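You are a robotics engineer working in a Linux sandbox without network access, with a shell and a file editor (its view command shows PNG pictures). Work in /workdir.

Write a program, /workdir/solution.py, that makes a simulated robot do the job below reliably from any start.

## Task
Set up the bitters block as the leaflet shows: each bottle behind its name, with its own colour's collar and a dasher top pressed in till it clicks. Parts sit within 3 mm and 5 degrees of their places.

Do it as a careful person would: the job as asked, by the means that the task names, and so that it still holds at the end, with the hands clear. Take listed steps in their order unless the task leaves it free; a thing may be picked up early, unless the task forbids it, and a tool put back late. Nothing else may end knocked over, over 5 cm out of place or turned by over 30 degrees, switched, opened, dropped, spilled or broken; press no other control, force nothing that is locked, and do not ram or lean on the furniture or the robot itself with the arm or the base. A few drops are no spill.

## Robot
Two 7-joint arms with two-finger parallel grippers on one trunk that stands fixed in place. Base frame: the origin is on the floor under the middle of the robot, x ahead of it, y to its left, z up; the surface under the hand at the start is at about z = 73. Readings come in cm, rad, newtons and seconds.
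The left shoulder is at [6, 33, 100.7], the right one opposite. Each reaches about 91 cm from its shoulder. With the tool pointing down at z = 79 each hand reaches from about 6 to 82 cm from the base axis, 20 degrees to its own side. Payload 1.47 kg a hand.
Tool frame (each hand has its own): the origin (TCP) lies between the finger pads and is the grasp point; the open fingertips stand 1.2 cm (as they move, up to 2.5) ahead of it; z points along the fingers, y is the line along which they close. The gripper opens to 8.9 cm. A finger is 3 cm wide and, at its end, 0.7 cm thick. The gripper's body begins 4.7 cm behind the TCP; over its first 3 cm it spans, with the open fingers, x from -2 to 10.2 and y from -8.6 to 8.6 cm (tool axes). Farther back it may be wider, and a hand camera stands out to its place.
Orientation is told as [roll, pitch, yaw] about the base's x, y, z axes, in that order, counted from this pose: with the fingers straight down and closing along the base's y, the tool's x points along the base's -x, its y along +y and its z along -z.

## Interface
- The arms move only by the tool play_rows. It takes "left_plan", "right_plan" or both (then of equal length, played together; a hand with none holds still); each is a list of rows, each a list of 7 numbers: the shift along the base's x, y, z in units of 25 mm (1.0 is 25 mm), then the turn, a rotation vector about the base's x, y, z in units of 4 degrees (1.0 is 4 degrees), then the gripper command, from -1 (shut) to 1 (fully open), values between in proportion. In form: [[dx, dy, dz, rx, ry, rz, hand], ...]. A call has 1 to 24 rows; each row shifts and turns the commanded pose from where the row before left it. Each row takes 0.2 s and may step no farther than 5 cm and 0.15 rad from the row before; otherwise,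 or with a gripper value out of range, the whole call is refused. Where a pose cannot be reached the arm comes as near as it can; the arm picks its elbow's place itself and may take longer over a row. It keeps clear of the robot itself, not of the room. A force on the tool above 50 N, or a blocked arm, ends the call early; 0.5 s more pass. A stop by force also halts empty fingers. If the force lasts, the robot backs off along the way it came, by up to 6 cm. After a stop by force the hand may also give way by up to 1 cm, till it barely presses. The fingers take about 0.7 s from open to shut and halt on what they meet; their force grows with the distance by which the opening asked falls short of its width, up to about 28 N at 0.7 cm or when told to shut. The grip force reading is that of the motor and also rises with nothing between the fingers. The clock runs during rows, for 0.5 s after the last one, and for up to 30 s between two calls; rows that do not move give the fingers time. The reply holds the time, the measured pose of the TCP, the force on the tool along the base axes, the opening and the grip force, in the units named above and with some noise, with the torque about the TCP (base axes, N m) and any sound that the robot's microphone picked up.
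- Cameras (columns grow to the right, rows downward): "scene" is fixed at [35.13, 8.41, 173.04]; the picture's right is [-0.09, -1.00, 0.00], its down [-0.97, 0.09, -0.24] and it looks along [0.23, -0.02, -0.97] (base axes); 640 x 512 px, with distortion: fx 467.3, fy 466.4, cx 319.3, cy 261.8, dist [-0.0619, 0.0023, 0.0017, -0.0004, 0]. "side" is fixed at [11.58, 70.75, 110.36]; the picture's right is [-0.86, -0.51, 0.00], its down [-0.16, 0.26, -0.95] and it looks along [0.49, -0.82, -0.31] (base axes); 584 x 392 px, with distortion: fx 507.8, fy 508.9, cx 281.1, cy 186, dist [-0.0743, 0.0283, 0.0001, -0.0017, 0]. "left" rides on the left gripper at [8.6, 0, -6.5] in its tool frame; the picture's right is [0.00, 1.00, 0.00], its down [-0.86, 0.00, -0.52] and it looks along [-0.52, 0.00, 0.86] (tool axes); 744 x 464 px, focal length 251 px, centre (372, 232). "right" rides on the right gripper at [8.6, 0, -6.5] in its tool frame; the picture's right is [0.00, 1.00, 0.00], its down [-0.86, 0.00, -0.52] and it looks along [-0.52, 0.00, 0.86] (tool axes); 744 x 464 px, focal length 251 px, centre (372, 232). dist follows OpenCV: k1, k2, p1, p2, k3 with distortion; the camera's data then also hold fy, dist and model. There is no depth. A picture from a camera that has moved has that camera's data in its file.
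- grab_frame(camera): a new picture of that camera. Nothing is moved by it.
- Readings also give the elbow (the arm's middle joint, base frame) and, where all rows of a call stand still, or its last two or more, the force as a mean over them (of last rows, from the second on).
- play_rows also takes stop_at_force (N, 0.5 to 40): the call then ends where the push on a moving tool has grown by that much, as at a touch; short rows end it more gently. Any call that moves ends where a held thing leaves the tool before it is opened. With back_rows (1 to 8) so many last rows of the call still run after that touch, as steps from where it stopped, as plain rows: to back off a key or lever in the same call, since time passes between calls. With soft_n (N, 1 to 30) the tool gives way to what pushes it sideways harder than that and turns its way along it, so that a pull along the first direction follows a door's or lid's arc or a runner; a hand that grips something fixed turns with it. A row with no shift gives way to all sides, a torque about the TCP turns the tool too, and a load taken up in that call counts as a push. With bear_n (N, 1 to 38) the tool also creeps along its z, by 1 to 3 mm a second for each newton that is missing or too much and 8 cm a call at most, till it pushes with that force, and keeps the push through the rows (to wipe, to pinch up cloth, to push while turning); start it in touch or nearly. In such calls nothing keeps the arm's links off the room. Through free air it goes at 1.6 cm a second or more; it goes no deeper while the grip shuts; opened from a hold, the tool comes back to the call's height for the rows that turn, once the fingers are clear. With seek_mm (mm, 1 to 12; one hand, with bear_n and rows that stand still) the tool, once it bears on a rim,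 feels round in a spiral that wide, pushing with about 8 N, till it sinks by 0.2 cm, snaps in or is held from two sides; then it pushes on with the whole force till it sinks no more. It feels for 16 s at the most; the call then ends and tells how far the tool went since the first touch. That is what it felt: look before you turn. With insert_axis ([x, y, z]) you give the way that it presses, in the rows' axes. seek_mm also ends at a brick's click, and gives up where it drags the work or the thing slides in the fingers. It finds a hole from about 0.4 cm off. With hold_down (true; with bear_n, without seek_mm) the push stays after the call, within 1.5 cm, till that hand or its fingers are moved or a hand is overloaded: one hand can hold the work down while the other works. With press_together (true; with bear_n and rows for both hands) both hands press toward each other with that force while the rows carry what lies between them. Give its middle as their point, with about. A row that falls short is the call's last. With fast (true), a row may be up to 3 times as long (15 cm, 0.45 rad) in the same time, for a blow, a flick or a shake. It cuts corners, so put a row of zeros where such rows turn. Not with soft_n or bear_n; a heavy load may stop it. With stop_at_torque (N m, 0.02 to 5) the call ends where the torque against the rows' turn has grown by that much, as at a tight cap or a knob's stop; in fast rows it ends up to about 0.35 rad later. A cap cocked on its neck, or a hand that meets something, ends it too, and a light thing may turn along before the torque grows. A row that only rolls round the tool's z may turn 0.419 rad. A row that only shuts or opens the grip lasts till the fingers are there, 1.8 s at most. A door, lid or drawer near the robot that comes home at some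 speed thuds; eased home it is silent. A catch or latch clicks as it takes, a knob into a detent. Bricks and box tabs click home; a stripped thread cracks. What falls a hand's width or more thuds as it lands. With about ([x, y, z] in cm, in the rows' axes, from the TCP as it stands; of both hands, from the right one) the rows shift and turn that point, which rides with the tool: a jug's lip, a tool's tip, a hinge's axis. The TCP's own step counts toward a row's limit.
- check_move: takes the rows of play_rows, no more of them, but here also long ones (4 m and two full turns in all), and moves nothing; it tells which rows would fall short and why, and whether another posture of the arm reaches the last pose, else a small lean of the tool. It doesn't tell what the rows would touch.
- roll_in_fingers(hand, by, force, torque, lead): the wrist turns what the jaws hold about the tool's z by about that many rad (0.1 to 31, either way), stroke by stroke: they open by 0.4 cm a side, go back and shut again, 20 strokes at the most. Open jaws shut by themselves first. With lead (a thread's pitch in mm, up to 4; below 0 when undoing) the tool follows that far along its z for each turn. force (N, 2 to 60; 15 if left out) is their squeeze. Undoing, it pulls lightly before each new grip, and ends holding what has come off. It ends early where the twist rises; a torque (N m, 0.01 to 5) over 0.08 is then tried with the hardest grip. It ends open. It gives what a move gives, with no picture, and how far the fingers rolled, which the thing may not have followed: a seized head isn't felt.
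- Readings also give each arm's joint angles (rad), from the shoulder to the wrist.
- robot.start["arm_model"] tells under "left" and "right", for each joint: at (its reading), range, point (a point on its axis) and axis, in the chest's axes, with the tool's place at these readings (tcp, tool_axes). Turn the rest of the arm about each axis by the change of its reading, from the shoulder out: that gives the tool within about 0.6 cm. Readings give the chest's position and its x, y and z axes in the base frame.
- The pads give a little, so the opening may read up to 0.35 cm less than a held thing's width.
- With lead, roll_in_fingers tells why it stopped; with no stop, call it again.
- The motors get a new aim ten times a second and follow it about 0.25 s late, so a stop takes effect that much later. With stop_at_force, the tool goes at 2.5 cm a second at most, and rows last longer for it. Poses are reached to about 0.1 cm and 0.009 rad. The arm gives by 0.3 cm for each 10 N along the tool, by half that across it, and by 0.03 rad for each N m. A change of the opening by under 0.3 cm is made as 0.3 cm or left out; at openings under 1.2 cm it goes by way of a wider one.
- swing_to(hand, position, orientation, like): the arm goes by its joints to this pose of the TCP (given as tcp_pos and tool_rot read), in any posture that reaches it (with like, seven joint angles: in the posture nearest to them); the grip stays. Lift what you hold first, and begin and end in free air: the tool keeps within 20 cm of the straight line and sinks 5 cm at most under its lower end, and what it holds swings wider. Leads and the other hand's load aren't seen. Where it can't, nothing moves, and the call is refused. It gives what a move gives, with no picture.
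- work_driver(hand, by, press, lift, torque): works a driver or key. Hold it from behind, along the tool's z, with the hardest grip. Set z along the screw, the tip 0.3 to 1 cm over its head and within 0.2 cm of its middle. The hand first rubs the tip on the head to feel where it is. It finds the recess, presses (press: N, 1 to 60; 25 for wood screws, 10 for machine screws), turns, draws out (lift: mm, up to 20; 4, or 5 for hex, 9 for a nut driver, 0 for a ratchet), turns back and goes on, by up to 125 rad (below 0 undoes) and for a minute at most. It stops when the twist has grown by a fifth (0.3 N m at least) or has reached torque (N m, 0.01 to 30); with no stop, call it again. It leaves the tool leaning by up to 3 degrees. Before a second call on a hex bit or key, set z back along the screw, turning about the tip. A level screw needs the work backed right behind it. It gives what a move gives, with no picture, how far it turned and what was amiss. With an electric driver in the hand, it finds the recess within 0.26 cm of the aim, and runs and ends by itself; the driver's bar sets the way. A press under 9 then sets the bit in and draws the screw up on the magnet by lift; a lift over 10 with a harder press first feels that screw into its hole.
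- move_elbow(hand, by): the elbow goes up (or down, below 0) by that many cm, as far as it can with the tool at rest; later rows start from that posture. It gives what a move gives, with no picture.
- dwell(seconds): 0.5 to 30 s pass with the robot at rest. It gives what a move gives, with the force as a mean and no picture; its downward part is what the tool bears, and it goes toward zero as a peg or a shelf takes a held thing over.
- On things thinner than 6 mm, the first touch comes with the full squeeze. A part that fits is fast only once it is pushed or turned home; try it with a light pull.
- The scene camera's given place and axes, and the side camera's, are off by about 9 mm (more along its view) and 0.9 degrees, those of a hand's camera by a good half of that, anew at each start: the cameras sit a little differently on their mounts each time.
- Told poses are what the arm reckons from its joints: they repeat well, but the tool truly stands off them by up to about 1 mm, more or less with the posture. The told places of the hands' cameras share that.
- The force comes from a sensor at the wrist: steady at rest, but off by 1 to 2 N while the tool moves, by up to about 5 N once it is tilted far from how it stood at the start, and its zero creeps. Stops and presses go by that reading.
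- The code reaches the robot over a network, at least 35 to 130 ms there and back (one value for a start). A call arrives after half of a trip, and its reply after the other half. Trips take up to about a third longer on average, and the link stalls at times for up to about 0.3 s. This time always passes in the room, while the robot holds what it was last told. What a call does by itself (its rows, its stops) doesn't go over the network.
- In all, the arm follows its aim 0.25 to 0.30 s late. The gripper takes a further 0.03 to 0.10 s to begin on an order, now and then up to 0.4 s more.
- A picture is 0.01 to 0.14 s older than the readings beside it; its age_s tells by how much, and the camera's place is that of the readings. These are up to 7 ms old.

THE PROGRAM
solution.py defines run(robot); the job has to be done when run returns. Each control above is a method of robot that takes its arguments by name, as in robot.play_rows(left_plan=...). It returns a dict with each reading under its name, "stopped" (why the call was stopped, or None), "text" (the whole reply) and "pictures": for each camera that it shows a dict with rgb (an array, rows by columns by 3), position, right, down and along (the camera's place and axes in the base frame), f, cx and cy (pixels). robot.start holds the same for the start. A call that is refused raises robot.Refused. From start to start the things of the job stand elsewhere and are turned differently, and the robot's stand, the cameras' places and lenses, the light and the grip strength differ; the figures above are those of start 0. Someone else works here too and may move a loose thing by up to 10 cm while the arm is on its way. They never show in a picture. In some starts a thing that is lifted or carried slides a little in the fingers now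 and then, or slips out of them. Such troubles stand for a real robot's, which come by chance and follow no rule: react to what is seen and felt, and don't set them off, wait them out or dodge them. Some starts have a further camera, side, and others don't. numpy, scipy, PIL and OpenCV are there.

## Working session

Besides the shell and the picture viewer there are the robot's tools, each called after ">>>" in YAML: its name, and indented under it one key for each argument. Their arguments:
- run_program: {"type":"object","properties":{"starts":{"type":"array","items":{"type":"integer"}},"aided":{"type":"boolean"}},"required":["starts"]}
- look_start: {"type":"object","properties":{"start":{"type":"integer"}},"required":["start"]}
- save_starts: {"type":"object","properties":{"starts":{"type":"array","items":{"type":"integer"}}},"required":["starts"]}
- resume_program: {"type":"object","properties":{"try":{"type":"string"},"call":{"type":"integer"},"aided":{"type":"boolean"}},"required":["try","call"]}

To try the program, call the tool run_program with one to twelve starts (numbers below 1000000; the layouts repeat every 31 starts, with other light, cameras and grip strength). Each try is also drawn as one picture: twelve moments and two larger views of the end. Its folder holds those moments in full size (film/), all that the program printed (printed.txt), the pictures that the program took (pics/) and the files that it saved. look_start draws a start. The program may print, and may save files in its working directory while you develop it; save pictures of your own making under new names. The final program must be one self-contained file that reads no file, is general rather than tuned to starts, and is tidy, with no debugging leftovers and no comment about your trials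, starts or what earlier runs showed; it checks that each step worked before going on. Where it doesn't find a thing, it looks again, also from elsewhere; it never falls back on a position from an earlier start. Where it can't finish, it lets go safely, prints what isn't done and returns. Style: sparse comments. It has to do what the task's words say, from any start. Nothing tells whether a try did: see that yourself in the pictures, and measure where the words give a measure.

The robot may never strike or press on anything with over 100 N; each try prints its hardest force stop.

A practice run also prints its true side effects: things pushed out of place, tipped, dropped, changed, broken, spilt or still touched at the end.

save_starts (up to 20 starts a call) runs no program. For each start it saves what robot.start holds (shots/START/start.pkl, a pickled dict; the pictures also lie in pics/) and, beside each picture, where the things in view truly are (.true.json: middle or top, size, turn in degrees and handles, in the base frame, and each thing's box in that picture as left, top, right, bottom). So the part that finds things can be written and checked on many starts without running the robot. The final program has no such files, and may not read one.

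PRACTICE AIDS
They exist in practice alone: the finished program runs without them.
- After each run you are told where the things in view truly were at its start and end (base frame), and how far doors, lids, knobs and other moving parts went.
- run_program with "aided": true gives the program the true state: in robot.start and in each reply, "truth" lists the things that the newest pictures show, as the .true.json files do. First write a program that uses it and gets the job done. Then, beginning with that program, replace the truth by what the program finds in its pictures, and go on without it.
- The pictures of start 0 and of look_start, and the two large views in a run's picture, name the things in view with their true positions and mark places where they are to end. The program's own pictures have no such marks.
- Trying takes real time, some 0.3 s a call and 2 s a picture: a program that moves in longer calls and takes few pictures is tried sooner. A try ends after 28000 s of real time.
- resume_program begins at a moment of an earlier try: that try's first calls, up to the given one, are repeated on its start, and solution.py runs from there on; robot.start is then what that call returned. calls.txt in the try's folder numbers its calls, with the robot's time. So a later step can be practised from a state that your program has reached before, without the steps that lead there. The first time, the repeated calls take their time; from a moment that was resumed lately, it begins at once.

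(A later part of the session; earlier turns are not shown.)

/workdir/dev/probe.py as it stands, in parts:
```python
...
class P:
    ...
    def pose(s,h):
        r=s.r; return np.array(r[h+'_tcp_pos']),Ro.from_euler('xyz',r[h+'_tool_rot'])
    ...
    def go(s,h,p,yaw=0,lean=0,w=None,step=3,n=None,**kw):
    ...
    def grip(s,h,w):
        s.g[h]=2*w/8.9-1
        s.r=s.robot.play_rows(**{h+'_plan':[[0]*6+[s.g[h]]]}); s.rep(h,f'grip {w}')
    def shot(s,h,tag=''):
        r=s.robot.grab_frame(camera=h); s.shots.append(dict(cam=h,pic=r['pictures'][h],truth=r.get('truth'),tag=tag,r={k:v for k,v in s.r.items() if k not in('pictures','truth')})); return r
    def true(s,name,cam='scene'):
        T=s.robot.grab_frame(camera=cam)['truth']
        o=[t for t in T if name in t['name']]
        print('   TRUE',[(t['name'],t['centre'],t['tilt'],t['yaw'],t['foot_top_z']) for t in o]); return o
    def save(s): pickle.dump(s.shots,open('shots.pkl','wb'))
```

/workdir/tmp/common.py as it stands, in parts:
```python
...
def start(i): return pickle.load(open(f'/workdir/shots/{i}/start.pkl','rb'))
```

>>> run_program:
  starts: [0]
  aided: true

```text
start 0: the program ran to its end; ended at 63 s after 46 calls; force stops 0; side effects: bitters green is still touched; picture: runs/007_start0/film.png
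truly, at the start (base frame, cm): bitters block middle [65.4, -1.2, 75.0], turned -81.0 degrees; red dasher bottle middle [59.4, -25.6, 78.7], turned -93.0 degrees; red collar middle [42.4, 3.4, 73.6], turned -107.0 degrees; orange dasher bottle middle [69.4, 23.9, 78.7], turned -91.0 degrees; orange collar middle [49.7, 22.3, 73.6], turned -101.0 degrees; green dasher bottle middle [58.0, 21.6, 78.7], turned -29.0 degrees; green collar middle [47.6, 8.2, 73.6], turned 7.0 degrees; blue dasher bottle middle [67.1, -24.1, 78.7], turned -17.0 degrees; blue collar middle [55.2, 14.2, 73.6], turned -122.0 degrees; dasher top middle [50.3, -1.7, 74.4], turned 152.0 degrees; dasher top middle [51.3, -15.0, 75.7], turned -103.0 degrees; dasher top middle [50.2, -19.7, 75.7], turned -103.0 degrees; dasher top middle [49.1, -24.3, 75.7], turned -103.0 degrees; dasher drying rack middle [50.8, -17.3, 74.0], turned -103.0 degrees; tree arm middle [51.7, -38.4, 73.8], turned -88.0 degrees; tree arm middle [60.1, -38.3, 73.8], turned -93.0 degrees
truly, at the end (base frame, cm): bitters block middle [65.4, -1.2, 75.0], turned -81.0 degrees; red dasher bottle middle [59.4, -25.6, 78.7], turned -93.0 degrees; red collar middle [42.4, 3.4, 73.6], turned -107.0 degrees; orange dasher bottle middle [69.4, 23.9, 78.7], turned -91.0 degrees; orange collar middle [49.7, 22.3, 73.6], turned -101.0 degrees; green dasher bottle middle [64.7, 0.5, 92.2], turned -52.0 degrees; green collar middle [47.6, 8.2, 73.6], turned 7.0 degrees; blue dasher bottle middle [67.1, -24.1, 78.7], turned -17.0 degrees; blue collar middle [55.2, 14.2, 73.6], turned -122.0 degrees; dasher top middle [50.3, -1.7, 74.4], turned 152.0 degrees; dasher top middle [51.3, -15.0, 75.7], turned -103.0 degrees; dasher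 top middle [50.2, -19.7, 75.7], turned -103.0 degrees; dasher top middle [49.1, -24.3, 75.7], turned -103.0 degrees; leaflet middle [85.0, -12.6, 86.3], turned -92.0 degrees; tree arm middle [51.7, -38.4, 73.8], turned -88.0 degrees; tree arm middle [51.4, -54.2, 73.8], turned -91.0 degrees
 0 30 l -> [55.12, 9.98, 99.98] [0.002, 0.523, 3.14] F [-0.5, 0.7, 0.6] w 8.89 0.1  16.5 {}
go [55, 0, 92] -20 30 l -> [55.06, -0.01, 91.98] [-0.003, 0.527, 2.794] F [-0.8, 1.1, 0.6] w 8.89 0.1  18.4 {}
go [58, 10, 90] 45 30 l -> [58.03, 9.93, 90.0] [0.005, 0.522, -2.351] F [0.1, 0.8, -0.1] w 8.89 0.1  20.9 {}
go [60, 10, 90] -90 15 l -> [60.13, 10.01, 90.07] [-0.002, 0.266, 1.569] F [-0.6, 0.4, 0.5] w 8.89 0.1  25.4 {}
go [56, 12, 90] 90 10 l -> [56.17, 12.03, 90.0] [0.0, 0.176, -1.573] F [0.2, -0.2, -0.4] w 8.89 0.1  31.9 {}
go [52, 12, 90] 0 0 l -> [52.16, 11.96, 90.02] [0.002, 0.004, 3.138] F [-0.1, 0.0, -0.1] w 8.89 0.0  35.2 {}
go [55, 5, 90] -20 55 l -> [55.21, 5.04, 90.01] [0.005, 0.956, 2.795] F [-1.4, 2.2, 1.3] w 8.89 0.1  37.7 {}
go [58.0, 21.6, 90.0] 0 30 l -> [58.16, 21.51, 90.04] [0.002, 0.522, -3.142] F [-0.6, 0.9, 0.7] w 8.89 0.1  39.6 {}
go [53.0, 21.6, 90.0] 0 30 l -> [53.15, 21.61, 90.0] [0.002, 0.524, -3.142] F [-0.6, 1.1, 0.3] w 8.89 0.0  40.7 {}
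go [58, 15, 90] 0 30 l -> [58.19, 14.96, 90.06] [0.0, 0.522, -3.14] F [-0.3, 0.5, 0.6] w 8.89 0.0  42.1 {}
go [58.0, 21.6, 86.0] 0 30 l -> [58.16, 21.58, 86.01] [0.002, 0.524, -3.142] F [-0.7, 0.8, 0.5] w 8.89 0.0  43.4 {}
go [58.0, 21.6, 86.0] 60 10 l -> [58.22, 21.59, 86.02] [-0.001, 0.172, -2.093] F [0.8, 0.1, 0.0] w 8.89 0.1  45.9 {}
go [58.0, 21.6, 86.0] -60 10 l -> [58.2, 21.57, 86.07] [-0.004, 0.173, 2.093] F [-0.2, 0.3, 0.0] w 8.89 0.1  49.9 {}
go [58.0, 21.6, 86.0] 0 60 l -> [58.15, 21.61, 86.04] [-0.007, 1.042, 3.135] F [-1.3, 1.8, 1.1] w 8.89 0.0  53.1 {}
go [52.0, 21.6, 85.0] 0 60 l -> [52.19, 21.56, 85.07] [-0.005, 1.044, 3.135] F [-1.2, 1.9, 0.9] w 8.89 0.0  54.5 {}
go [58.0, 21.6, 86.0] 0 30 l -> [58.24, 21.45, 86.14] [0.002, 0.529, 3.138] F [-0.6, 1.3, 0.6] w 8.89 0.1  56.0 {}
go [57.5, 21.6, 84.17] 0 30 l -> [57.68, 21.57, 84.19] [0.002, 0.525, 3.14] F [-0.5, 0.9, 0.5] w 4.99 0.0  57.5 {}
grip 0 l -> [57.68, 21.57, 84.23] [0.004, 0.525, 3.14] F [-0.4, 1.3, 1.6] w 2.65 27.9  58.8 {}
   TRUE [('green dasher bottle', [58.0, 21.5, 78.7], 1, -28.0, [73.0, 84.5]), ('green collar', [47.6, 8.2, 73.6], 0, 7.0, [73.0, 74.3])]
go [57.5, 21.6, 97.87] 0 30 l -> [57.61, 21.59, 97.93] [0.003, 0.524, 3.14] F [-0.4, 0.9, -0.5] w 2.65 28.4  60.6 {}
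go [66.02, -4.43, 97.87] -30 30 l -> [64.44, 0.59, 97.82] [-0.002, 0.522, 2.719] F [-0.8, 1.2, -0.3] w 2.65 27.9  63.3 {'left hand out of reach, approached as far as the arm can': 'row 9 (row 9: the arm is stretched; short by 2.6 cm and 0.052 rad)'}
```

```bash
cd /workdir; cat $(ls -d runs/* | tail -1)/printed.txt | tail -n +20 | sed 's/dasher //g; s/, /,/g' | cut -c1-250
```

```text
go [57.5,21.6,84.17] 0 30 l -> [57.68,21.57,84.19] [0.002,0.525,3.14] F [-0.5,0.9,0.5] w 4.99 0.0  57.5 {}
grip 0 l -> [57.68,21.57,84.23] [0.004,0.525,3.14] F [-0.4,1.3,1.6] w 2.65 27.9  58.8 {}
   TRUE [('green bottle',[58.0,21.5,78.7],1,-28.0,[73.0,84.5]),('green collar',[47.6,8.2,73.6],0,7.0,[73.0,74.3])]
go [57.5,21.6,97.87] 0 30 l -> [57.61,21.59,97.93] [0.003,0.524,3.14] F [-0.4,0.9,-0.5] w 2.65 28.4  60.6 {}
go [66.02,-4.43,97.87] -30 30 l -> [64.44,0.59,97.82] [-0.002,0.522,2.719] F [-0.8,1.2,-0.3] w 2.65 27.9  63.3 {'left hand out of reach,approached as far as the arm can': 'row 9 (row 9: the arm is stretched; short by 2.6 cm and 0.052 rad)'}
```

```bash
cd /workdir; cat > tmp/a.py <<'E'
import pickle,numpy as np
S=pickle.load(open('/workdir/runs/007_start0/shots.pkl','rb'))
for s in S:
    r=s['r']; print(r['left_tcp_pos'],r['left_tool_rot'],r['left_joint angles'],r['left_elbow'])
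print(S[0]['r']['right_joint angles'],S[0]['r']['right_elbow'])
E
python3 tmp/a.py; grep -v TRUE runs/007_start0/printed.txt | head -4
```

```text
[55.12, 9.98, 99.98] [0.002, 0.523, 3.14] [0.176, -0.065, 0.314, 2.192, -0.407, 0.578, 0.785] [8.81, 30.91, 130.29]
[55.06, -0.01, 91.98] [-0.003, 0.527, 2.794] [0.255, 0.209, 0.347, 2.129, -0.579, 0.351, 0.731] [16.08, 28.52, 128.31]
[58.03, 9.93, 90.0] [0.005, 0.522, -2.351] [0.466, 0.339, 0.129, 1.878, -0.705, 0.942, 1.805] [18.81, 25.79, 126.6]
[60.13, 10.01, 90.07] [-0.002, 0.266, 1.569] [-0.288, 0.492, 0.714, 1.761, -0.086, 0.901, -1.171] [23.61, 34.61, 124.6]
[56.17, 12.03, 90.0] [0.0, 0.176, -1.573] [0.365, 0.367, 0.106, 1.752, -0.218, 1.114, 2.14] [20.19, 27.0, 126.21]
[52.16, 11.96, 90.02] [0.002, 0.004, 3.138] [0.141, 0.199, 0.302, 2.005, -0.072, 0.942, 0.475] [16.41, 29.88, 128.42]
[55.21, 5.04, 90.01] [0.005, 0.956, 2.795] [0.297, 0.178, 0.197, 2.196, -2.517, 0.227, 2.583] [15.48, 28.98, 128.6]
[58.16, 21.51, 90.04] [0.002, 0.522, -3.142] [0.143, 0.07, 0.052, 2.372, -0.49, 0.211, 0.651] [13.11, 31.68, 129.61]
[53.15, 21.61, 90.0] [0.002, 0.524, -3.142] [0.152, -0.077, 0.058, 2.539, -0.545, 0.192, 0.721] [8.9, 32.2, 130.3]
[58.19, 14.96, 90.06] [0.0, 0.522, -3.14] [0.211, 0.127, 0.12, 2.274, -0.635, 0.298, 0.897] [14.61, 30.49, 129.09]
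[58.16, 21.58, 86.01] [0.002, 0.524, -3.142] [0.134, 0.171, 0.023, 2.365, -0.737, 0.117, 0.867] [15.99, 31.5, 128.7]
[58.22, 21.59, 86.02] [-0.001, 0.172, -2.093] [0.232, 0.312, 0.04, 1.977, -0.246, 0.824, 1.484] [19.62, 29.61, 127.01]
[58.2, 21.57, 86.07] [-0.004, 0.173, 2.093] [-0.22, 0.293, 0.415, 2.061, 0.021, 0.696, -0.89] [19.2, 33.79, 127.4]
[58.15, 21.61, 86.04] [-0.007, 1.042, 3.135] [-0.579, 0.937, 1.143, 2.456, 0.627, -1.297, -0.88] [29.49, 42.6, 116.31]
[52.19, 21.56, 85.07] [-0.005, 1.044, 3.135] [-0.576, 0.956, 1.143, 2.632, 0.599, -1.459, -0.782] [29.71, 42.69, 115.79]
[58.24, 21.45, 86.14] [0.002, 0.529, 3.138] [-0.586, 0.836, 1.311, 2.005, 1.607, -0.958, -1.669] [27.69, 41.31, 119.31]
[57.68, 21.57, 84.19] [0.002, 0.525, 3.14] [-0.579, 0.843, 1.276, 2.054, 1.555, -0.934, -1.602] [27.89, 41.29, 119.1]
[57.68, 21.57, 84.23] [0.004, 0.525, 3.14] [-0.581, 0.841, 1.278, 2.054, 1.555, -0.934, -1.6] [27.89, 41.29, 119.1]
[57.61, 21.59, 97.93] [0.003, 0.524, 3.14] [-0.67, 0.759, 1.531, 1.794, 1.876, -1.138, -1.963] [25.19, 41.48, 121.81]
[0.136, -0.888, -0.513, 2.71, -0.356, 0.757, -0.11] [-13.29, -38.2, 122.71]
go [45, 25, 102] 0 30 l -> [45.08, 25.0, 102.03] [0.005, 0.526, -3.141] F [-0.6, 1.1, 0.4] w 8.89 0.1  6.3 {}
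go [45, -30, 102] 0 30 r -> [44.99, -29.97, 101.96] [0.003, 0.52, -3.14] F [-0.2, 0.1, -0.6] w 8.89 0.1  12.6 {}
go [40, -45, 102] 0 30 r -> [39.97, -45.04, 101.99] [0.002, 0.522, -3.14] F [0.1, 0.0, -0.3] w 8.89 0.1  14.4 {}
go [55, 10, 100] 0 30 l -> [55.12, 9.98, 99.98] [0.002, 0.523, 3.14] F [-0.5, 0.7, 0.6] w 8.89 0.1  16.5 {}
```

View /workdir/runs/007_start0/film.png

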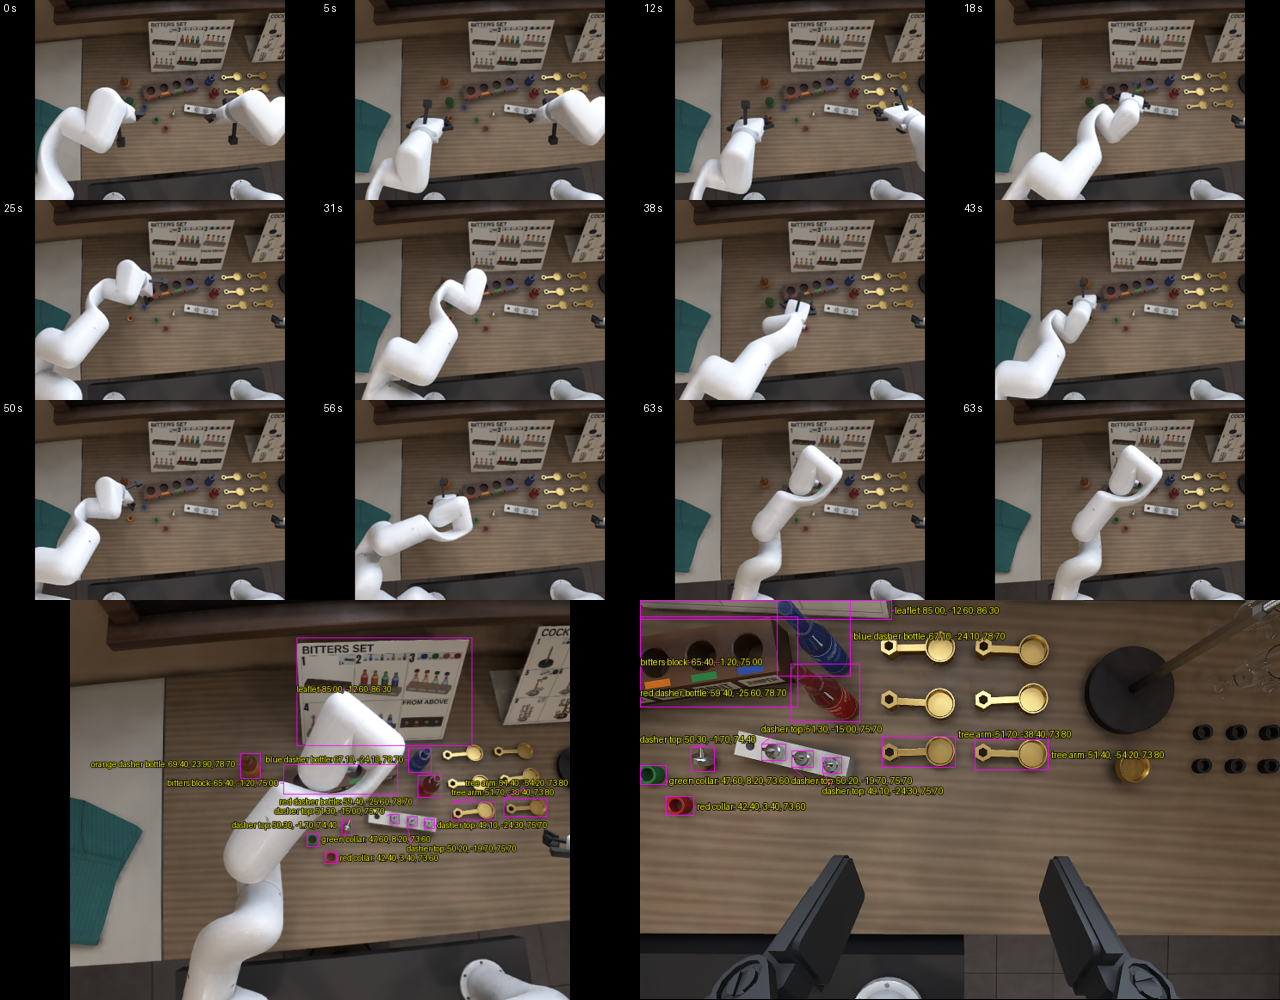

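```bash
cd /workdir; cat > dev/kin.py <<'E'
import numpy as np
def rot(w):
    t=np.linalg.norm(w)
    if t<1e-12: return np.eye(3)
    x,y,z=w/t; K=np.array([[0,-z,y],[z,0,-x],[-y,x,0]])
    return np.eye(3)+np.sin(t)*K+(1-np.cos(t))*K@K
from scipy.spatial.transform import Rotation as Ro
def tool(h,l):
    return Ro.from_euler('xyz',[0,l,h+180],degrees=True).as_matrix()@np.diag([-1.,1,-1])
class Arm:
    def __init__(s,st,h):
        m=st['arm_model'][h]; s.at=np.array(m['at']); s.P=np.array(m['point'])+st['chest position']; s.A=np.array(m['axis']); s.A/=np.linalg.norm(s.A,axis=1)[:,None]
        s.tcp=np.array(m['tcp'])+st['chest position']; s.R=np.array(m['tool_axes']).T; s.range=np.array(m['range'])
    def fk(s,q):
        R=np.eye(3); t=np.zeros(3); P=[];A=[]
        for p,a,d in zip(s.P,s.A,q-s.at):
            P.append(R@p+t); A.append(R@a); Q=rot(a*d); t=t+R@(p-Q@p); R=R@Q
        return R@s.tcp+t,R@s.R,np.array(P),np.array(A)
    def ik(s,p,R,q,n=25):
        q=np.array(q,float)
        for i in range(n):
            p1,R1,P,A=s.fk(q)
            e=np.r_[(p-p1)/30,Ro.from_matrix(R@R1.T).as_rotvec()]
            if np.abs(e).max()<1e-3 and i>3: break
            J=np.vstack([np.cross(A,p1-P).T/30,A.T])
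            Ji=J.T@np.linalg.inv(J@J.T+1e-3*np.eye(6))
            g=np.zeros(7); g[2]=-.3*q[2]
            d=Ji@e+(np.eye(7)-Ji@J)@g*(i<n-8 and np.abs(e).max()>1e-2)
            q+=d*min(1,.4/np.abs(d).max())
        return q,np.abs(e).max(),P
E
cat > tmp/a.py <<'E'
import sys; sys.path.insert(0,'/workdir/dev')
from kin import *; from common import *
np.set_printoptions(precision=2,suppress=True,linewidth=200)
st=start(0); A=Arm(st,'left')
S=pickle.load(open('/workdir/runs/007_start0/shots.pkl','rb'))
for s in S[:16:3]:
    r=s['r']; p,R,P,_=A.fk(np.array(r['left_joint angles'])); print(p-r['left_tcp_pos'],np.linalg.norm(P[4]-P[0]))
r=S[-1]['r']
q0=np.array([0.176, -0.065, 0.314, 2.192, -0.407, 0.578, 0.785])
r5=pickle.load(open('/workdir/runs/005_start0/shots.pkl','rb'))[-1]['r']; q=np.array(r5['left_joint angles']); P=A.fk(q)[2]; print('stretched',q,np.linalg.norm(P[4]-P[0]))
for z in (76,85):
  for l in (10,20,30,40):
    print('z',z,'lean',l)
    for D in (35,45,55,65,75,80):
        o=[]
        for dh in (0,-30,-60,-90,60):
            a=np.radians(-25); p=np.array([6+D*np.cos(a),33+D*np.sin(a),z])
            q,e,P=A.ik(p,tool(-25+dh,l),q0)
            o.append('%5.2f %5.2f %4.1f%s'%(q[4],q[5],np.linalg.norm(P[4]-P[0]),' ' if e<3e-3 else 'X'))
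        print('  D',D,' | '.join(o))
E
cd tmp; python3 a.py
```

```text
[-0.01  0.08  0.01] 40.74153378840338
[0.   0.07 0.01] 50.53711230386636
[-0.03  0.02 -0.02] 40.64144416931231
[-0.04  0.01 -0.02] 38.65706274115604
[ 0.01  0.02 -0.02] 43.93442186648228
[-0.02 -0.09  0.  ] 45.24471684269622
stretched [ 0.58  1.16 -0.14  0.39  0.13  1.59 -2.62] 64.88497755700011
z 76 lean 10
  D 35 -0.02  0.10 23.3  |  0.49  0.18 24.5  |  0.54  0.31 26.2  |  0.46  0.45 28.2  | -0.55  0.32 26.3 
  D 45 -0.16  0.23 33.3  |  0.18  0.27 33.9  |  0.31  0.40 35.7  |  0.31  0.54 37.8  | -0.53  0.44 36.1 
  D 55 -0.25  0.40 43.4  | -0.09  0.43 43.9  |  0.03  0.54 45.4  |  0.08  0.68 47.6  | -0.51  0.61 46.0 
  D 65 -0.32  0.61 53.4  | -0.21  0.64 53.9  | -0.13  0.76 55.4  | -0.13  0.92 57.6  | -0.44  0.81 55.7 
  D 75 -0.28  0.96 63.3  | -0.22  1.02 63.8  |  0.07  1.20 64.8X |  0.01  1.28 64.4X | -0.12  1.20 64.8X
  D 80 -0.02  1.15 63.9X |  0.00  1.14 63.8X |  0.01  0.99 64.9X | -0.02  1.32 63.8X | -0.13  1.27 64.1X
z 76 lean 20
  D 35  0.06 -0.22 19.9  |  0.84 -0.08 22.8  |  1.06  0.39 26.8  |  0.75  0.60 29.8  | -1.04  0.38 26.7 
  D 45 -0.52 -0.07 30.4  |  0.81  0.09 32.5  |  0.81  0.41 35.5  |  0.61  0.66 39.1  | -0.92  0.47 35.9 
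  D 55 -0.52  0.12 40.3  |  0.03  0.18 40.7  |  0.33  0.45 44.1  |  0.32  0.75 48.3  | -0.79  0.58 45.1 
  D 65 -0.49  0.33 50.1  | -0.21  0.39 50.8  | -0.03  0.63 53.7  |  0.06  0.95 58.0  | -0.69  0.75 54.4 
  D 75 -0.44  0.60 59.8  | -0.24  0.68 60.7  | -0.09  0.99 63.7  |  0.06  1.18 64.9X | -0.56  1.05 63.8 
  D 80 -0.32  0.86 64.6  |  0.08  0.90 64.8X |  0.03  1.27 64.7X | -0.03  1.28 64.3X | -0.06  1.16 63.8X
z 76 lean 30
  D 35  0.27 -0.62 17.8  | -0.12 -0.34 19.0  |  0.60  0.16 24.4  |  0.95  0.82 31.8  | -1.31  0.53 27.2 
  D 45 -0.24 -0.41 27.2  | -0.02 -0.21 28.5  |  1.19  0.56 35.9  |  0.83  0.84 40.6  | -1.22  0.58 36.0 
  D 55 -1.09 -0.25 40.2  | -0.21 -0.05 38.4  |  0.68  0.44 43.7  |  0.56  0.87 49.4  | -1.08  0.65 44.8 
  D 65 -0.83  0.05 48.2  | -0.32  0.16 48.3  |  0.08  0.53 52.5  |  0.24  1.02 58.7  | -0.94  0.76 53.7 
  D 75 -0.65  0.30 57.1  | -0.35  0.42 58.2  | -0.07  0.84 62.3  |  0.12  1.49 64.6X | -0.77  0.97 62.7 
  D 80 -0.54  0.46 61.8  | -0.32  0.62 63.0  |  0.13  1.14 64.2X |  0.01  1.21 64.8X | -0.26  1.07 64.0X
z 76 lean 40
  D 35  0.26 -1.08 17.5  | -0.99 -1.02 22.3  | -0.05  0.12 23.5  |  0.16  0.62 31.4  | -1.44  0.74 27.5 
  D 45 -2.84  0.29 34.5  | -1.03 -0.71 31.2  |  1.47  0.85 36.2  |  0.98  1.06 42.4  | -1.40  0.75 36.1 
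  D 55 -2.59  0.17 43.6  | -1.05 -0.32 39.9  |  1.01  0.53 44.0  |  0.76  1.03 50.9  | -1.31  0.78 44.7 
  D 65 -1.01 -0.45 48.2  | -0.86 -0.01 48.0  | -0.03  0.46 51.7  |  0.42  1.12 59.8  | -1.16  0.82 53.3 
  D 75 -0.99  0.02 56.2  | -0.66  0.24 56.7  | -0.07  0.74 61.4  |  0.11  1.43 63.9X | -0.99  0.95 62.0 
  D 80 -0.82  0.18 60.1  | -0.55  0.39 61.3  |  0.23  1.02 63.9X |  0.03  1.52 64.8X | -0.55  0.98 64.6X
z 85 lean 10
  D 35  0.04  0.49 24.4  |  0.15  0.53 25.1  |  0.20  0.62 26.8  |  0.20  0.74 29.1  | -0.18  0.62 26.8 
  D 45 -0.00  0.50 34.0  |  0.17  0.54 34.7  |  0.25  0.66 36.5  |  0.25  0.78 38.8  | -0.28  0.66 36.5 
  D 55 -0.10  0.60 43.9  |  0.04  0.64 44.5  |  0.13  0.75 46.2  |  0.15  0.89 48.4  | -0.34  0.78 46.4 
  D 65 -0.19  0.78 53.8  | -0.10  0.81 54.3  | -0.03  0.93 56.0  | -0.03  1.09 58.2  | -0.38  0.97 56.2 
  D 75 -0.21  1.12 63.7  | -0.13  1.19 64.2  |  0.06  1.42 64.4X |  0.01  1.41 64.3X | -0.09  1.42 64.4X
  D 80 -0.06  1.32 64.3X | -0.00  1.41 64.7X |  0.01  1.11 64.9X | -0.03  1.45 63.9X | -0.16  1.43 64.4X
z 85 lean 20
  D 35 -0.01  0.24 20.0  |  0.29  0.34 21.6  |  0.42  0.57 25.4  |  0.40  0.80 29.9  | -0.46  0.58 25.5 
  D 45  0.01  0.22 29.8  |  0.51  0.37 31.8  |  0.57  0.62 35.3  |  0.49  0.87 39.6  | -0.59  0.63 35.3 
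  D 55 -0.16  0.32 39.8  |  0.30  0.42 41.2  |  0.43  0.68 44.6  |  0.37  0.95 49.0  | -0.61  0.74 45.0 
  D 65 -0.27  0.48 49.8  | -0.01  0.56 50.8  |  0.18  0.80 54.1  |  0.17  1.12 58.5  | -0.61  0.90 54.6 
  D 75 -0.31  0.73 59.7  | -0.11  0.82 60.8  |  0.00  1.15 63.9  |  0.06  1.29 64.9X | -0.51  1.20 64.1 
  D 80 -0.28  1.00 64.6  |  0.09  1.10 64.4X |  0.04  1.40 64.7X | -0.00  1.39 64.3X | -0.22  1.34 64.3X
z 85 lean 30
  D 35 -0.22 -0.06 16.3  |  0.27  0.12 18.4  |  0.54  0.52 24.4  |  0.58  0.92 31.2  | -0.74  0.60 25.1 
  D 45 -0.11 -0.08 26.2  |  1.08  0.27 30.7  |  0.88  0.67 34.8  |  0.68  1.00 40.7  | -0.89  0.67 34.8 
  D 55 -0.42  0.03 36.6  |  0.75  0.26 39.2  |  0.75  0.68 43.8  |  0.58  1.06 49.8  | -0.88  0.75 44.2 
  D 65 -0.47  0.20 46.6  |  0.11  0.32 47.8  |  0.38  0.72 52.7  |  0.36  1.18 59.1  | -0.82  0.87 53.4 
  D 75 -0.49  0.43 56.5  | -0.12  0.54 57.8  |  0.10  0.97 62.3  |  0.15  1.60 64.6X | -0.71  1.08 62.7 
  D 80 -0.44  0.58 61.3  | -0.16  0.73 62.7  |  0.10  1.22 63.8X |  0.05  1.29 64.9X | -0.15  1.23 63.9X
z 85 lean 40
  D 35 -0.38 -0.47 13.8  | -0.15 -0.10 15.9  |  0.37  0.44 23.3  |  0.74  1.08 32.9  | -0.97  0.68 25.2 
  D 45  0.10 -0.42 23.4  |  0.13 -0.14 25.6  |  1.15  0.80 34.8  |  0.84  1.17 42.1  | -1.13  0.78 34.7 
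  D 55 -0.83 -0.35 35.6  |  1.34  0.21 39.3  |  1.05  0.77 43.6  |  0.76  1.19 50.9  | -1.12  0.83 43.8 
  D 65 -0.98 -0.09 45.8  | -0.06  0.09 45.3  |  0.62  0.69 51.9  |  0.52  1.27 59.8  | -1.06  0.91 52.7 
  D 75 -0.74  0.14 54.3  | -0.26  0.30 55.4  |  0.15  0.85 61.1  |  0.06  1.51 63.7X | -0.93  1.04 61.6 
  D 80 -0.66  0.28 58.9  | -0.27  0.46 60.3  |  0.31  1.09 64.5X |  0.10  1.59 64.7X | -0.44  1.13 64.3X
```

```bash
cd /workdir; cat > solution.py <<'E'
import sys; sys.path.insert(0,'/workdir/dev')
from probe import *
def run(robot):
    s=P(robot); L='left'; R='right'
    def at(h,p,y,l,**kw):
        s.go(h,p,y,l,**kw)
        e=np.array(p)-s.pose(h)[0]
        if np.abs(e).max()>.1: s.cmd[h]=(s.cmd[h][0]-e,s.cmd[h][1]); s.go(h,p,y,l)
    try:
        s.go(L,[45,25,102],-40,20); s.go(R,[45,-30,102],-30,20)
        s.go(R,[40,-40,102],-30,20)
        for p,y,l in [([55,10,100],-20,22),([58,0,92],-50,30),([58,10,90],45,30),([60,10,90],-90,15),([56,12,90],-150,15),([52,12,90],-90,0),([55,5,90],-100,45),([58,21.6,90],-70,22),([58,21.6,86],-70,45),([58,21.6,87],-70,22)]:
            s.go(L,p,y,l); s.shot(L,'cal')
        at(L,[57.9,21.9,85.0],-70,22,w=5); s.shot(L,'cal')
        s.grip(L,0); s.shot(L,'held'); t=s.true('green d',L)[0]
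        off=s.pose(L)[0]-t['centre']; 
        def rz(o,a): return Ro.from_euler('z',a,degrees=True).apply(o)
        s.go(L,[57.9,21.9,98],-70,22); s.shot(L,'held')
        a=np.radians(-81); u=np.array([np.cos(a),np.sin(a)]); v=np.array([-u[1],u[0]])
        c=np.array([65.4,-1.2])+3.6*u+0.6*v
        off=rz(off,30)
        s.go(L,np.array([*c,91])+off,-40,22); at(L,np.array([*c,83.5])+off,-40,22); s.shot(L,'held'); s.true('green',L); s.shot('side')
        s.go(L,np.array([*c,78])+off,-40,22,stop_at_force=5,step=.5); s.shot(L,'held'); s.true('green',L)
        s.grip(L,5); t=s.true('green d',L)[0]; c=t['centre'][:2]; zt=t['foot_top_z'][1]
        s.go(L,[*c,90],-40,22); s.shot(L,'placed')
        s.go(L,[c[0]-5,c[1]+4,89],-40,22); s.shot(L,'placed')
        s.go(L,[*c,93],-40,22)
        s.go(L,[47.6,8.2,92],-90,22); s.go(L,[47.6,8.2,81],-90,22); s.shot(L,'cal2')
        at(L,[47.6,8.3,77],-90,22); s.shot(L,'cal2')
        s.go(L,[47.6,8.3,73],-90,22,stop_at_force=3,step=.3); s.shot(L,'cal2')
        p=s.pose(L)[0]; s.go(L,p+[0,0,.4],-90,22); s.grip(L,0); s.shot(L,'heldC'); s.true('green c',L)
        s.go(L,p+[0,0,18],-90,22); s.shot(L,'heldC'); t=s.true('green c',L)[0]
        off=rz(s.pose(L)[0]-t['centre'],50); print('off',off)
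        s.go(L,np.array([*c,90])+off,-40,22)
        at(L,np.array([*c,zt+1.2])+off,-40,22); s.shot(L,'heldC'); s.true('green',L)
        s.go(L,np.array([*c,zt-4])+off,-40,22,stop_at_force=5,step=.4); s.shot(L,'heldC'); s.true('green',L)
        s.grip(L,5); s.true('green',L)
        s.go(L,[*c,90],-40,22); s.shot(L,'placedC')
        s.go(L,[*c,95],-40,22); s.go(L,[45,30,100],-40,20)
        s.go(R,[51.3,-15,92],-38,22); s.shot(R,'cal')
        for p,y,l in [([55,-5,92],30,25),([55,-10,90],-60,15),([55,-10,90],100,15),([50,-10,88],90,45),([50.3,-1.7,82],90,22),([50.3,-1.7,81],0,0),([51.3,-15,82],0,0),([51.3,-15,82],90,45),([51.3,-15,82],80,22)]:
            s.go(R,p,y,l); s.shot(R,'cal')
        at(R,[51.3,-15.1,80],80,22,w=4); s.shot(R,'cal')
        s.go(R,[51.3,-15.1,75],80,22,stop_at_force=3,step=.3); s.shot(R,'cal')
        p=s.pose(R)[0]; s.go(R,p+[0,0,.3],80,22); s.grip(R,0); s.shot(R,'heldT'); s.true('top',R)
        s.go(R,p+[0,0,16],80,22); s.shot(R,'heldT'); t=max(s.true('top',R),key=lambda t:t['centre'][2]); s.shot('side')
        off=rz(s.pose(R)[0]-t['centre'],-40); print('off',off)
        s.go(R,np.array([*c,92])+off,40,22)
        at(R,np.array([*c,zt+2.6])+off,40,22); s.shot(R,'heldT'); s.true('green',R); s.true('top',R)
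        s.go(R,np.array([*c,zt-1])+off,40,22,stop_at_force=4,step=.3); s.shot(R,'heldT'); s.true('green',R); s.true('top',R)
        for i in range(12):
            r=s.go(R,s.cmd[R][0]-[0,0,.15],40,22); print([t for t in r['truth'] if 'top' in t['name'] and t['centre'][2]>80])
            if r['right_contact_force'][2]>38: break
        s.grip(R,5); s.true('top',R); s.true('green',R)
        s.go(R,[*c,93],40,22); s.shot(R,'placedT'); s.shot('side')
    finally: s.save()
E
```

```text
(no output)
```

>>> run_program:
  starts: [0]
  aided: true

```text
start 0: the program crashed; ended at 116 s after 106 calls; force stops 0; side effects: dasher rack is still touched; picture: runs/008_start0/film.png
truly, at the start (base frame, cm): bitters block middle [65.4, -1.2, 75.0], turned -81.0 degrees; red dasher bottle middle [59.4, -25.6, 78.7], turned -93.0 degrees; red collar middle [42.4, 3.4, 73.6], turned -107.0 degrees; orange dasher bottle middle [69.4, 23.9, 78.7], turned -91.0 degrees; orange collar middle [49.7, 22.3, 73.6], turned -101.0 degrees; green dasher bottle middle [58.0, 21.6, 78.7], turned -29.0 degrees; green collar middle [47.6, 8.2, 73.6], turned 7.0 degrees; blue dasher bottle middle [67.1, -24.1, 78.7], turned -17.0 degrees; blue collar middle [55.2, 14.2, 73.6], turned -122.0 degrees; dasher top middle [50.3, -1.7, 74.4], turned 152.0 degrees; dasher top middle [51.3, -15.0, 75.7], turned -103.0 degrees; dasher top middle [50.2, -19.7, 75.7], turned -103.0 degrees; dasher top middle [49.1, -24.3, 75.7], turned -103.0 degrees; dasher drying rack middle [50.8, -17.3, 74.0], turned -103.0 degrees; tree arm middle [51.7, -38.4, 73.8], turned -88.0 degrees; tree arm middle [60.1, -38.3, 73.8], turned -93.0 degrees
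truly, at the end (base frame, cm): 
4, 2.445] F [-0.4, 0.4, 0.2] w 5.03 0.0  78.0 {}
go [51.3, -15.0, 92.0] -38 22 r -> [51.4, -15.13, 92.07] [0.006, 0.384, 2.485] F [0.0, 0.4, 0.1] w 8.89 0.0  80.9 {}
go [55, -5, 92] 30 25 r -> [55.15, -5.14, 92.15] [0.003, 0.442, -2.618] F [-0.5, -0.1, -0.4] w 8.89 0.1  83.7 {}
go [55, -10, 90] -60 15 r -> [55.13, -10.11, 90.18] [0.003, 0.26, 2.096] F [0.3, 0.3, 0.4] w 8.89 0.1  87.0 {}
go [55, -10, 90] 100 15 r -> [55.11, -10.11, 90.21] [0.003, 0.265, -1.391] F [0.6, 0.1, 0.0] w 8.89 0.1  92.2 {}
go [50, -10, 88] 90 45 r -> [50.13, -10.1, 88.14] [0.004, 0.787, -1.567] F [0.2, 0.5, 0.0] w 8.89 0.1  93.9 {}
go [50.3, -1.7, 82.0] 90 22 r -> [50.38, -1.8, 82.17] [0.005, 0.387, -1.565] F [0.1, -0.1, -0.7] w 8.89 0.0  95.7 {}
go [50.3, -1.7, 81.0] 0 0 r -> [50.41, -1.69, 81.17] [0.005, 0.004, -3.136] F [0.0, 0.6, 0.3] w 8.89 0.1  99.0 {}
go [51.3, -15.0, 82.0] 0 0 r -> [51.37, -15.1, 82.13] [0.003, 0.004, -3.134] F [0.2, 0.5, 0.0] w 8.89 0.1  100.7 {}
go [51.3, -15.0, 82.0] 90 45 r -> [51.36, -15.07, 82.1] [0.011, 0.786, -1.558] F [0.3, 0.1, -0.2] w 8.89 0.1  104.2 {}
go [51.3, -15.0, 82.0] 80 22 r -> [51.4, -15.11, 82.14] [0.002, 0.386, -1.738] F [0.2, 0.4, 0.0] w 8.89 0.1  105.9 {}
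go [51.3, -15.1, 80.0] 80 22 r -> [51.38, -15.19, 80.11] [0.004, 0.386, -1.74] F [0.4, 0.4, 0.4] w 4.06 0.0  107.4 {}
go [51.3, -15.1, 80.0] 80 22 r -> [51.29, -15.14, 80.03] [0.004, 0.386, -1.74] F [0.1, 0.4, 0.4] w 4.06 0.0  108.2 {}
go [51.3, -15.1, 75.0] 80 22 r -> [51.28, -15.09, 76.82] [0.004, 0.386, -1.74] F [0.2, 0.3, -1.6] w 4.06 16.5 stopped in row 13 (right hand) 111.5 {}
go [51.28, -15.09, 77.12] 80 22 r -> [51.35, -15.07, 77.1] [0.006, 0.387, -1.74] F [0.1, 0.4, -2.0] w 4.02 16.0  112.5 {}
grip 0 r -> [51.35, -15.06, 77.15] [0.003, 0.389, -1.74] F [0.1, 0.5, 0.0] w 4.02 27.9  113.8 {}
   TRUE []
go [51.28, -15.09, 92.82] 80 22 r -> [51.27, -15.18, 92.86] [0.003, 0.389, -1.742] F [0.0, 0.2, -2.2] w 4.02 27.1  115.9 {}
   TRUE []
Traceback (most recent call last):
  File "solution.py", line 46, in run
    s.go(R,p+[0,0,16],80,22); s.shot(R,'heldT'); t=max(s.true('top',R),key=lambda t:t['centre'][2]); s.shot('side')
                                                   ~~~^^^^^^^^^^^^^^^^^^^^^^^^^^^^^^^^^^^^^^^^^^^^^
ValueError: max() iterable argument is empty
```

```bash
cd /workdir; cat $(ls -d runs/* | tail -1)/printed.txt | tail -n +14 | sed 's/dasher //g; s/, /,/g' | cut -c1-220
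```

```text
go [57.9,21.9,85.0] -70 22 l -> [58.16,21.96,85.0] [0.003,0.384,1.92] F [-0.7,0.3,0.7] w 4.99 0.0  38.4 {}
go [57.9,21.9,85.0] -70 22 l -> [57.92,21.88,85.04] [0.003,0.384,1.92] F [-0.4,0.5,0.5] w 4.99 0.1  39.2 {}
grip 0 l -> [57.87,21.89,85.07] [0.003,0.384,1.922] F [-0.7,0.6,0.8] w 2.03 28.0  40.5 {}
   TRUE [('green bottle',[58.0,21.6,78.7],0,-29.0,[73.0,84.4])]
go [57.9,21.9,98.0] -70 22 l -> [57.84,21.94,98.02] [0.003,0.384,1.922] F [-0.4,0.5,-0.3] w 2.03 27.9  42.4 {}
go [66.3,-4.48,97.37] -40 22 l -> [66.29,-4.49,97.47] [0.0,0.382,2.446] F [-0.6,0.7,-0.1] w 2.03 28.0  45.1 {}
go [66.3,-4.48,89.87] -40 22 l -> [66.27,-4.49,89.83] [0.0,0.382,2.444] F [-0.5,0.6,-0.7] w 1.99 27.7  46.5 {}
   TRUE [('green bottle',[66.5,-4.7,83.5],0,-3.0,[77.8,89.2]),('green collar',[47.6,8.2,73.6],0,7.0,[73.0,74.3])]
go [66.3,-4.48,84.37] -40 22 l -> [66.34,-4.52,89.06] [0.0,0.384,2.443] F [-0.2,0.4,0.7] w 1.99 27.9 stopped in row 4 (left hand):  48.2 {}
   TRUE [('green bottle',[66.6,-4.8,82.7],0,-3.0,[77.0,88.4]),('green collar',[47.6,8.2,73.6],0,7.0,[73.0,74.3])]
grip 5 l -> [66.34,-4.52,89.06] [0.0,0.384,2.443] F [-0.7,0.6,0.6] w 4.95 0.3  49.5 {}
   TRUE [('green bottle',[65.7,-5.0,82.4],9,-7.0,[76.3,88.5])]
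go [65.7,-5.0,90.0] -40 22 l -> [65.66,-4.92,89.95] [0.0,0.384,2.445] F [-0.3,0.9,0.3] w 4.95 0.0  50.4 {}
go [60.7,-1.0,89.0] -40 22 l -> [60.58,-0.99,88.96] [0.0,0.386,2.443] F [-0.7,0.7,0.3] w 4.95 0.2  51.7 {}
go [65.7,-5.0,93.0] -40 22 l -> [65.65,-4.93,93.01] [0.0,0.382,2.445] F [-0.5,0.5,0.6] w 4.95 0.0  53.1 {}
go [47.6,8.2,92.0] -90 22 l -> [47.49,8.2,91.98] [0.002,0.387,1.573] F [-0.4,0.3,0.5] w 4.95 0.1  55.3 {}
go [47.6,8.2,81.0] -90 22 l -> [47.56,8.18,81.03] [0.0,0.386,1.573] F [-0.6,0.0,0.6] w 4.95 0.0  56.7 {}
go [47.6,8.3,77.0] -90 22 l -> [47.57,8.27,77.06] [0.0,0.386,1.573] F [-0.6,0.5,0.5] w 4.95 0.1  57.9 {}
go [47.6,8.3,73.0] -90 22 l -> [47.59,8.34,75.7] [0.0,0.386,1.573] F [-0.2,0.6,1.1] w 4.95 0.0 stopped in row 6 (left hand):  59.8 {}
go [47.59,8.34,76.1] -90 22 l -> [47.54,8.35,76.12] [0.0,0.386,1.573] F [-0.5,0.3,0.4] w 4.95 0.0  60.8 {}
grip 0 l -> [47.54,8.35,76.12] [0.0,0.386,1.573] F [-0.4,0.3,0.4] w 3.12 27.9  62.0 {}
   TRUE [('green collar',[47.6,8.2,73.7],0,7.0,[73.0,74.3])]
go [47.59,8.34,93.7] -90 22 l -> [47.55,8.34,93.67] [0.0,0.386,1.573] F [-0.4,0.4,0.7] w 3.12 28.0  64.0 {}
   TRUE [('green collar',[47.6,8.2,91.2],0,7.0,[90.6,91.9])]
off [-0.1393856   0.05168804  2.47      ]
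go [65.56,-4.95,92.47] -40 22 l -> [65.54,-4.93,92.51] [0.0,0.386,2.447] F [-0.6,0.6,0.5] w 3.12 27.8  66.4 {}
go [65.56,-4.95,92.17] -40 22 l -> [65.54,-4.95,92.17] [0.0,0.386,2.445] F [-0.7,0.7,0.6] w 3.12 28.3  67.3 {}
   TRUE [('green bottle',[64.0,-5.2,81.3],26,-1.0,[75.1,87.6]),('green collar',[65.6,-5.1,89.7],0,57.0,[89.0,90.3])]
go [65.56,-4.95,86.97] -40 22 l -> [65.63,-5.0,87.28] [0.002,0.389,2.447] F [0.2,0.8,3.8] w 3.12 28.2  70.9 {}
   TRUE [('green bottle',[63.9,-5.3,81.3],27,-1.0,[75.0,87.5]),('green collar',[65.7,-5.1,84.8],0,57.0,[84.1,85.4])]
grip 5 l -> [65.55,-4.99,86.99] [0.002,0.389,2.447] F [-0.5,0.6,0.7] w 5.03 0.0  72.3 {}
   TRUE [('green bottle',[63.9,-5.3,81.3],27,-1.0,[75.0,87.5]),('green collar',[71.4,2.4,73.8],175,-63.0,[73.0,74.6])]
go [65.7,-5.0,90.0] -40 22 l -> [65.7,-4.99,90.03] [0.0,0.387,2.447] F [-0.5,1.0,0.3] w 5.03 0.1  73.4 {}
go [65.7,-5.0,95.0] -40 22 l -> [65.66,-5.02,94.98] [0.002,0.387,2.445] F [-0.6,0.7,0.1] w 5.03 0.1  74.5 {}
go [45,30,100] -40 20 l -> [44.94,29.99,100.02] [0.004,0.354,2.445] F [-0.4,0.4,0.2] w 5.03 0.0  78.0 {}
go [51.3,-15.0,92.0] -38 22 r -> [51.4,-15.13,92.07] [0.006,0.384,2.485] F [0.0,0.4,0.1] w 8.89 0.0  80.9 {}
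go [55,-5,92] 30 25 r -> [55.15,-5.14,92.15] [0.003,0.442,-2.618] F [-0.5,-0.1,-0.4] w 8.89 0.1  83.7 {}
go [55,-10,90] -60 15 r -> [55.13,-10.11,90.18] [0.003,0.26,2.096] F [0.3,0.3,0.4] w 8.89 0.1  87.0 {}
go [55,-10,90] 100 15 r -> [55.11,-10.11,90.21] [0.003,0.265,-1.391] F [0.6,0.1,0.0] w 8.89 0.1  92.2 {}
go [50,-10,88] 90 45 r -> [50.13,-10.1,88.14] [0.004,0.787,-1.567] F [0.2,0.5,0.0] w 8.89 0.1  93.9 {}
go [50.3,-1.7,82.0] 90 22 r -> [50.38,-1.8,82.17] [0.005,0.387,-1.565] F [0.1,-0.1,-0.7] w 8.89 0.0  95.7 {}
go [50.3,-1.7,81.0] 0 0 r -> [50.41,-1.69,81.17] [0.005,0.004,-3.136] F [0.0,0.6,0.3] w 8.89 0.1  99.0 {}
go [51.3,-15.0,82.0] 0 0 r -> [51.37,-15.1,82.13] [0.003,0.004,-3.134] F [0.2,0.5,0.0] w 8.89 0.1  100.7 {}
go [51.3,-15.0,82.0] 90 45 r -> [51.36,-15.07,82.1] [0.011,0.786,-1.558] F [0.3,0.1,-0.2] w 8.89 0.1  104.2 {}
go [51.3,-15.0,82.0] 80 22 r -> [51.4,-15.11,82.14] [0.002,0.386,-1.738] F [0.2,0.4,0.0] w 8.89 0.1  105.9 {}
go [51.3,-15.1,80.0] 80 22 r -> [51.38,-15.19,80.11] [0.004,0.386,-1.74] F [0.4,0.4,0.4] w 4.06 0.0  107.4 {}
go [51.3,-15.1,80.0] 80 22 r -> [51.29,-15.14,80.03] [0.004,0.386,-1.74] F [0.1,0.4,0.4] w 4.06 0.0  108.2 {}
go [51.3,-15.1,75.0] 80 22 r -> [51.28,-15.09,76.82] [0.004,0.386,-1.74] F [0.2,0.3,-1.6] w 4.06 16.5 stopped in row 13 (right hand) 111.5 {}
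go [51.28,-15.09,77.12] 80 22 r -> [51.35,-15.07,77.1] [0.006,0.387,-1.74] F [0.1,0.4,-2.0] w 4.02 16.0  112.5 {}
grip 0 r -> [51.35,-15.06,77.15] [0.003,0.389,-1.74] F [0.1,0.5,0.0] w 4.02 27.9  113.8 {}
   TRUE []
go [51.28,-15.09,92.82] 80 22 r -> [51.27,-15.18,92.86] [0.003,0.389,-1.742] F [0.0,0.2,-2.2] w 4.02 27.1  115.9 {}
   TRUE []
Traceback (most recent call last):
  File "solution.py",line 46,in run
    s.go(R,p+[0,0,16],80,22); s.shot(R,'heldT'); t=max(s.true('top',R),key=lambda t:t['centre'][2]); s.shot('side')
                                                   ~~~^^^^^^^^^^^^^^^^^^^^^^^^^^^^^^^^^^^^^^^^^^^^^
ValueError: max() iterable argument is empty
```

```bash
cd /workdir/tmp; cat > a.py <<'E'
import pickle,cv2,numpy as np
S=pickle.load(open('/workdir/runs/008_start0/shots.pkl','rb'))
print([(i,s['cam'],s['tag']) for i,s in enumerate(S)])
L=[]
for i in (0,1,7,9,10,11,13,19,20,21,22,36):
    s=S[i]; im=cv2.resize(s['pic']['rgb'][20:440,130:610,::-1],None,fx=1,fy=1); cv2.putText(im,f"{i} {s['tag']}",(5,20),0,.6,(0,255,255),1); L.append(im)
cv2.imwrite('m0.png',np.vstack([np.hstack(L[j*4:j*4+4]) for j in range(3)]))
E
python3 a.py
```

```text
[(0, 'left', 'cal'), (1, 'left', 'cal'), (2, 'left', 'cal'), (3, 'left', 'cal'), (4, 'left', 'cal'), (5, 'left', 'cal'), (6, 'left', 'cal'), (7, 'left', 'cal'), (8, 'left', 'cal'), (9, 'left', 'cal'), (10, 'left', 'cal'), (11, 'left', 'held'), (12, 'left', 'held'), (13, 'left', 'held'), (14, 'side', ''), (15, 'left', 'held'), (16, 'left', 'placed'), (17, 'left', 'placed'), (18, 'left', 'cal2'), (19, 'left', 'cal2'), (20, 'left', 'cal2'), (21, 'left', 'heldC'), (22, 'left', 'heldC'), (23, 'left', 'heldC'), (24, 'left', 'heldC'), (25, 'left', 'placedC'), (26, 'right', 'cal'), (27, 'right', 'cal'), (28, 'right', 'cal'),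 (29, 'right', 'cal'), (30, 'right', 'cal'), (31, 'right', 'cal'), (32, 'right', 'cal'), (33, 'right', 'cal'), (34, 'right', 'cal'), (35, 'right', 'cal'), (36, 'right', 'cal'), (37, 'right', 'cal'), (38, 'right', 'heldT'), (39, 'right', 'heldT')]
```

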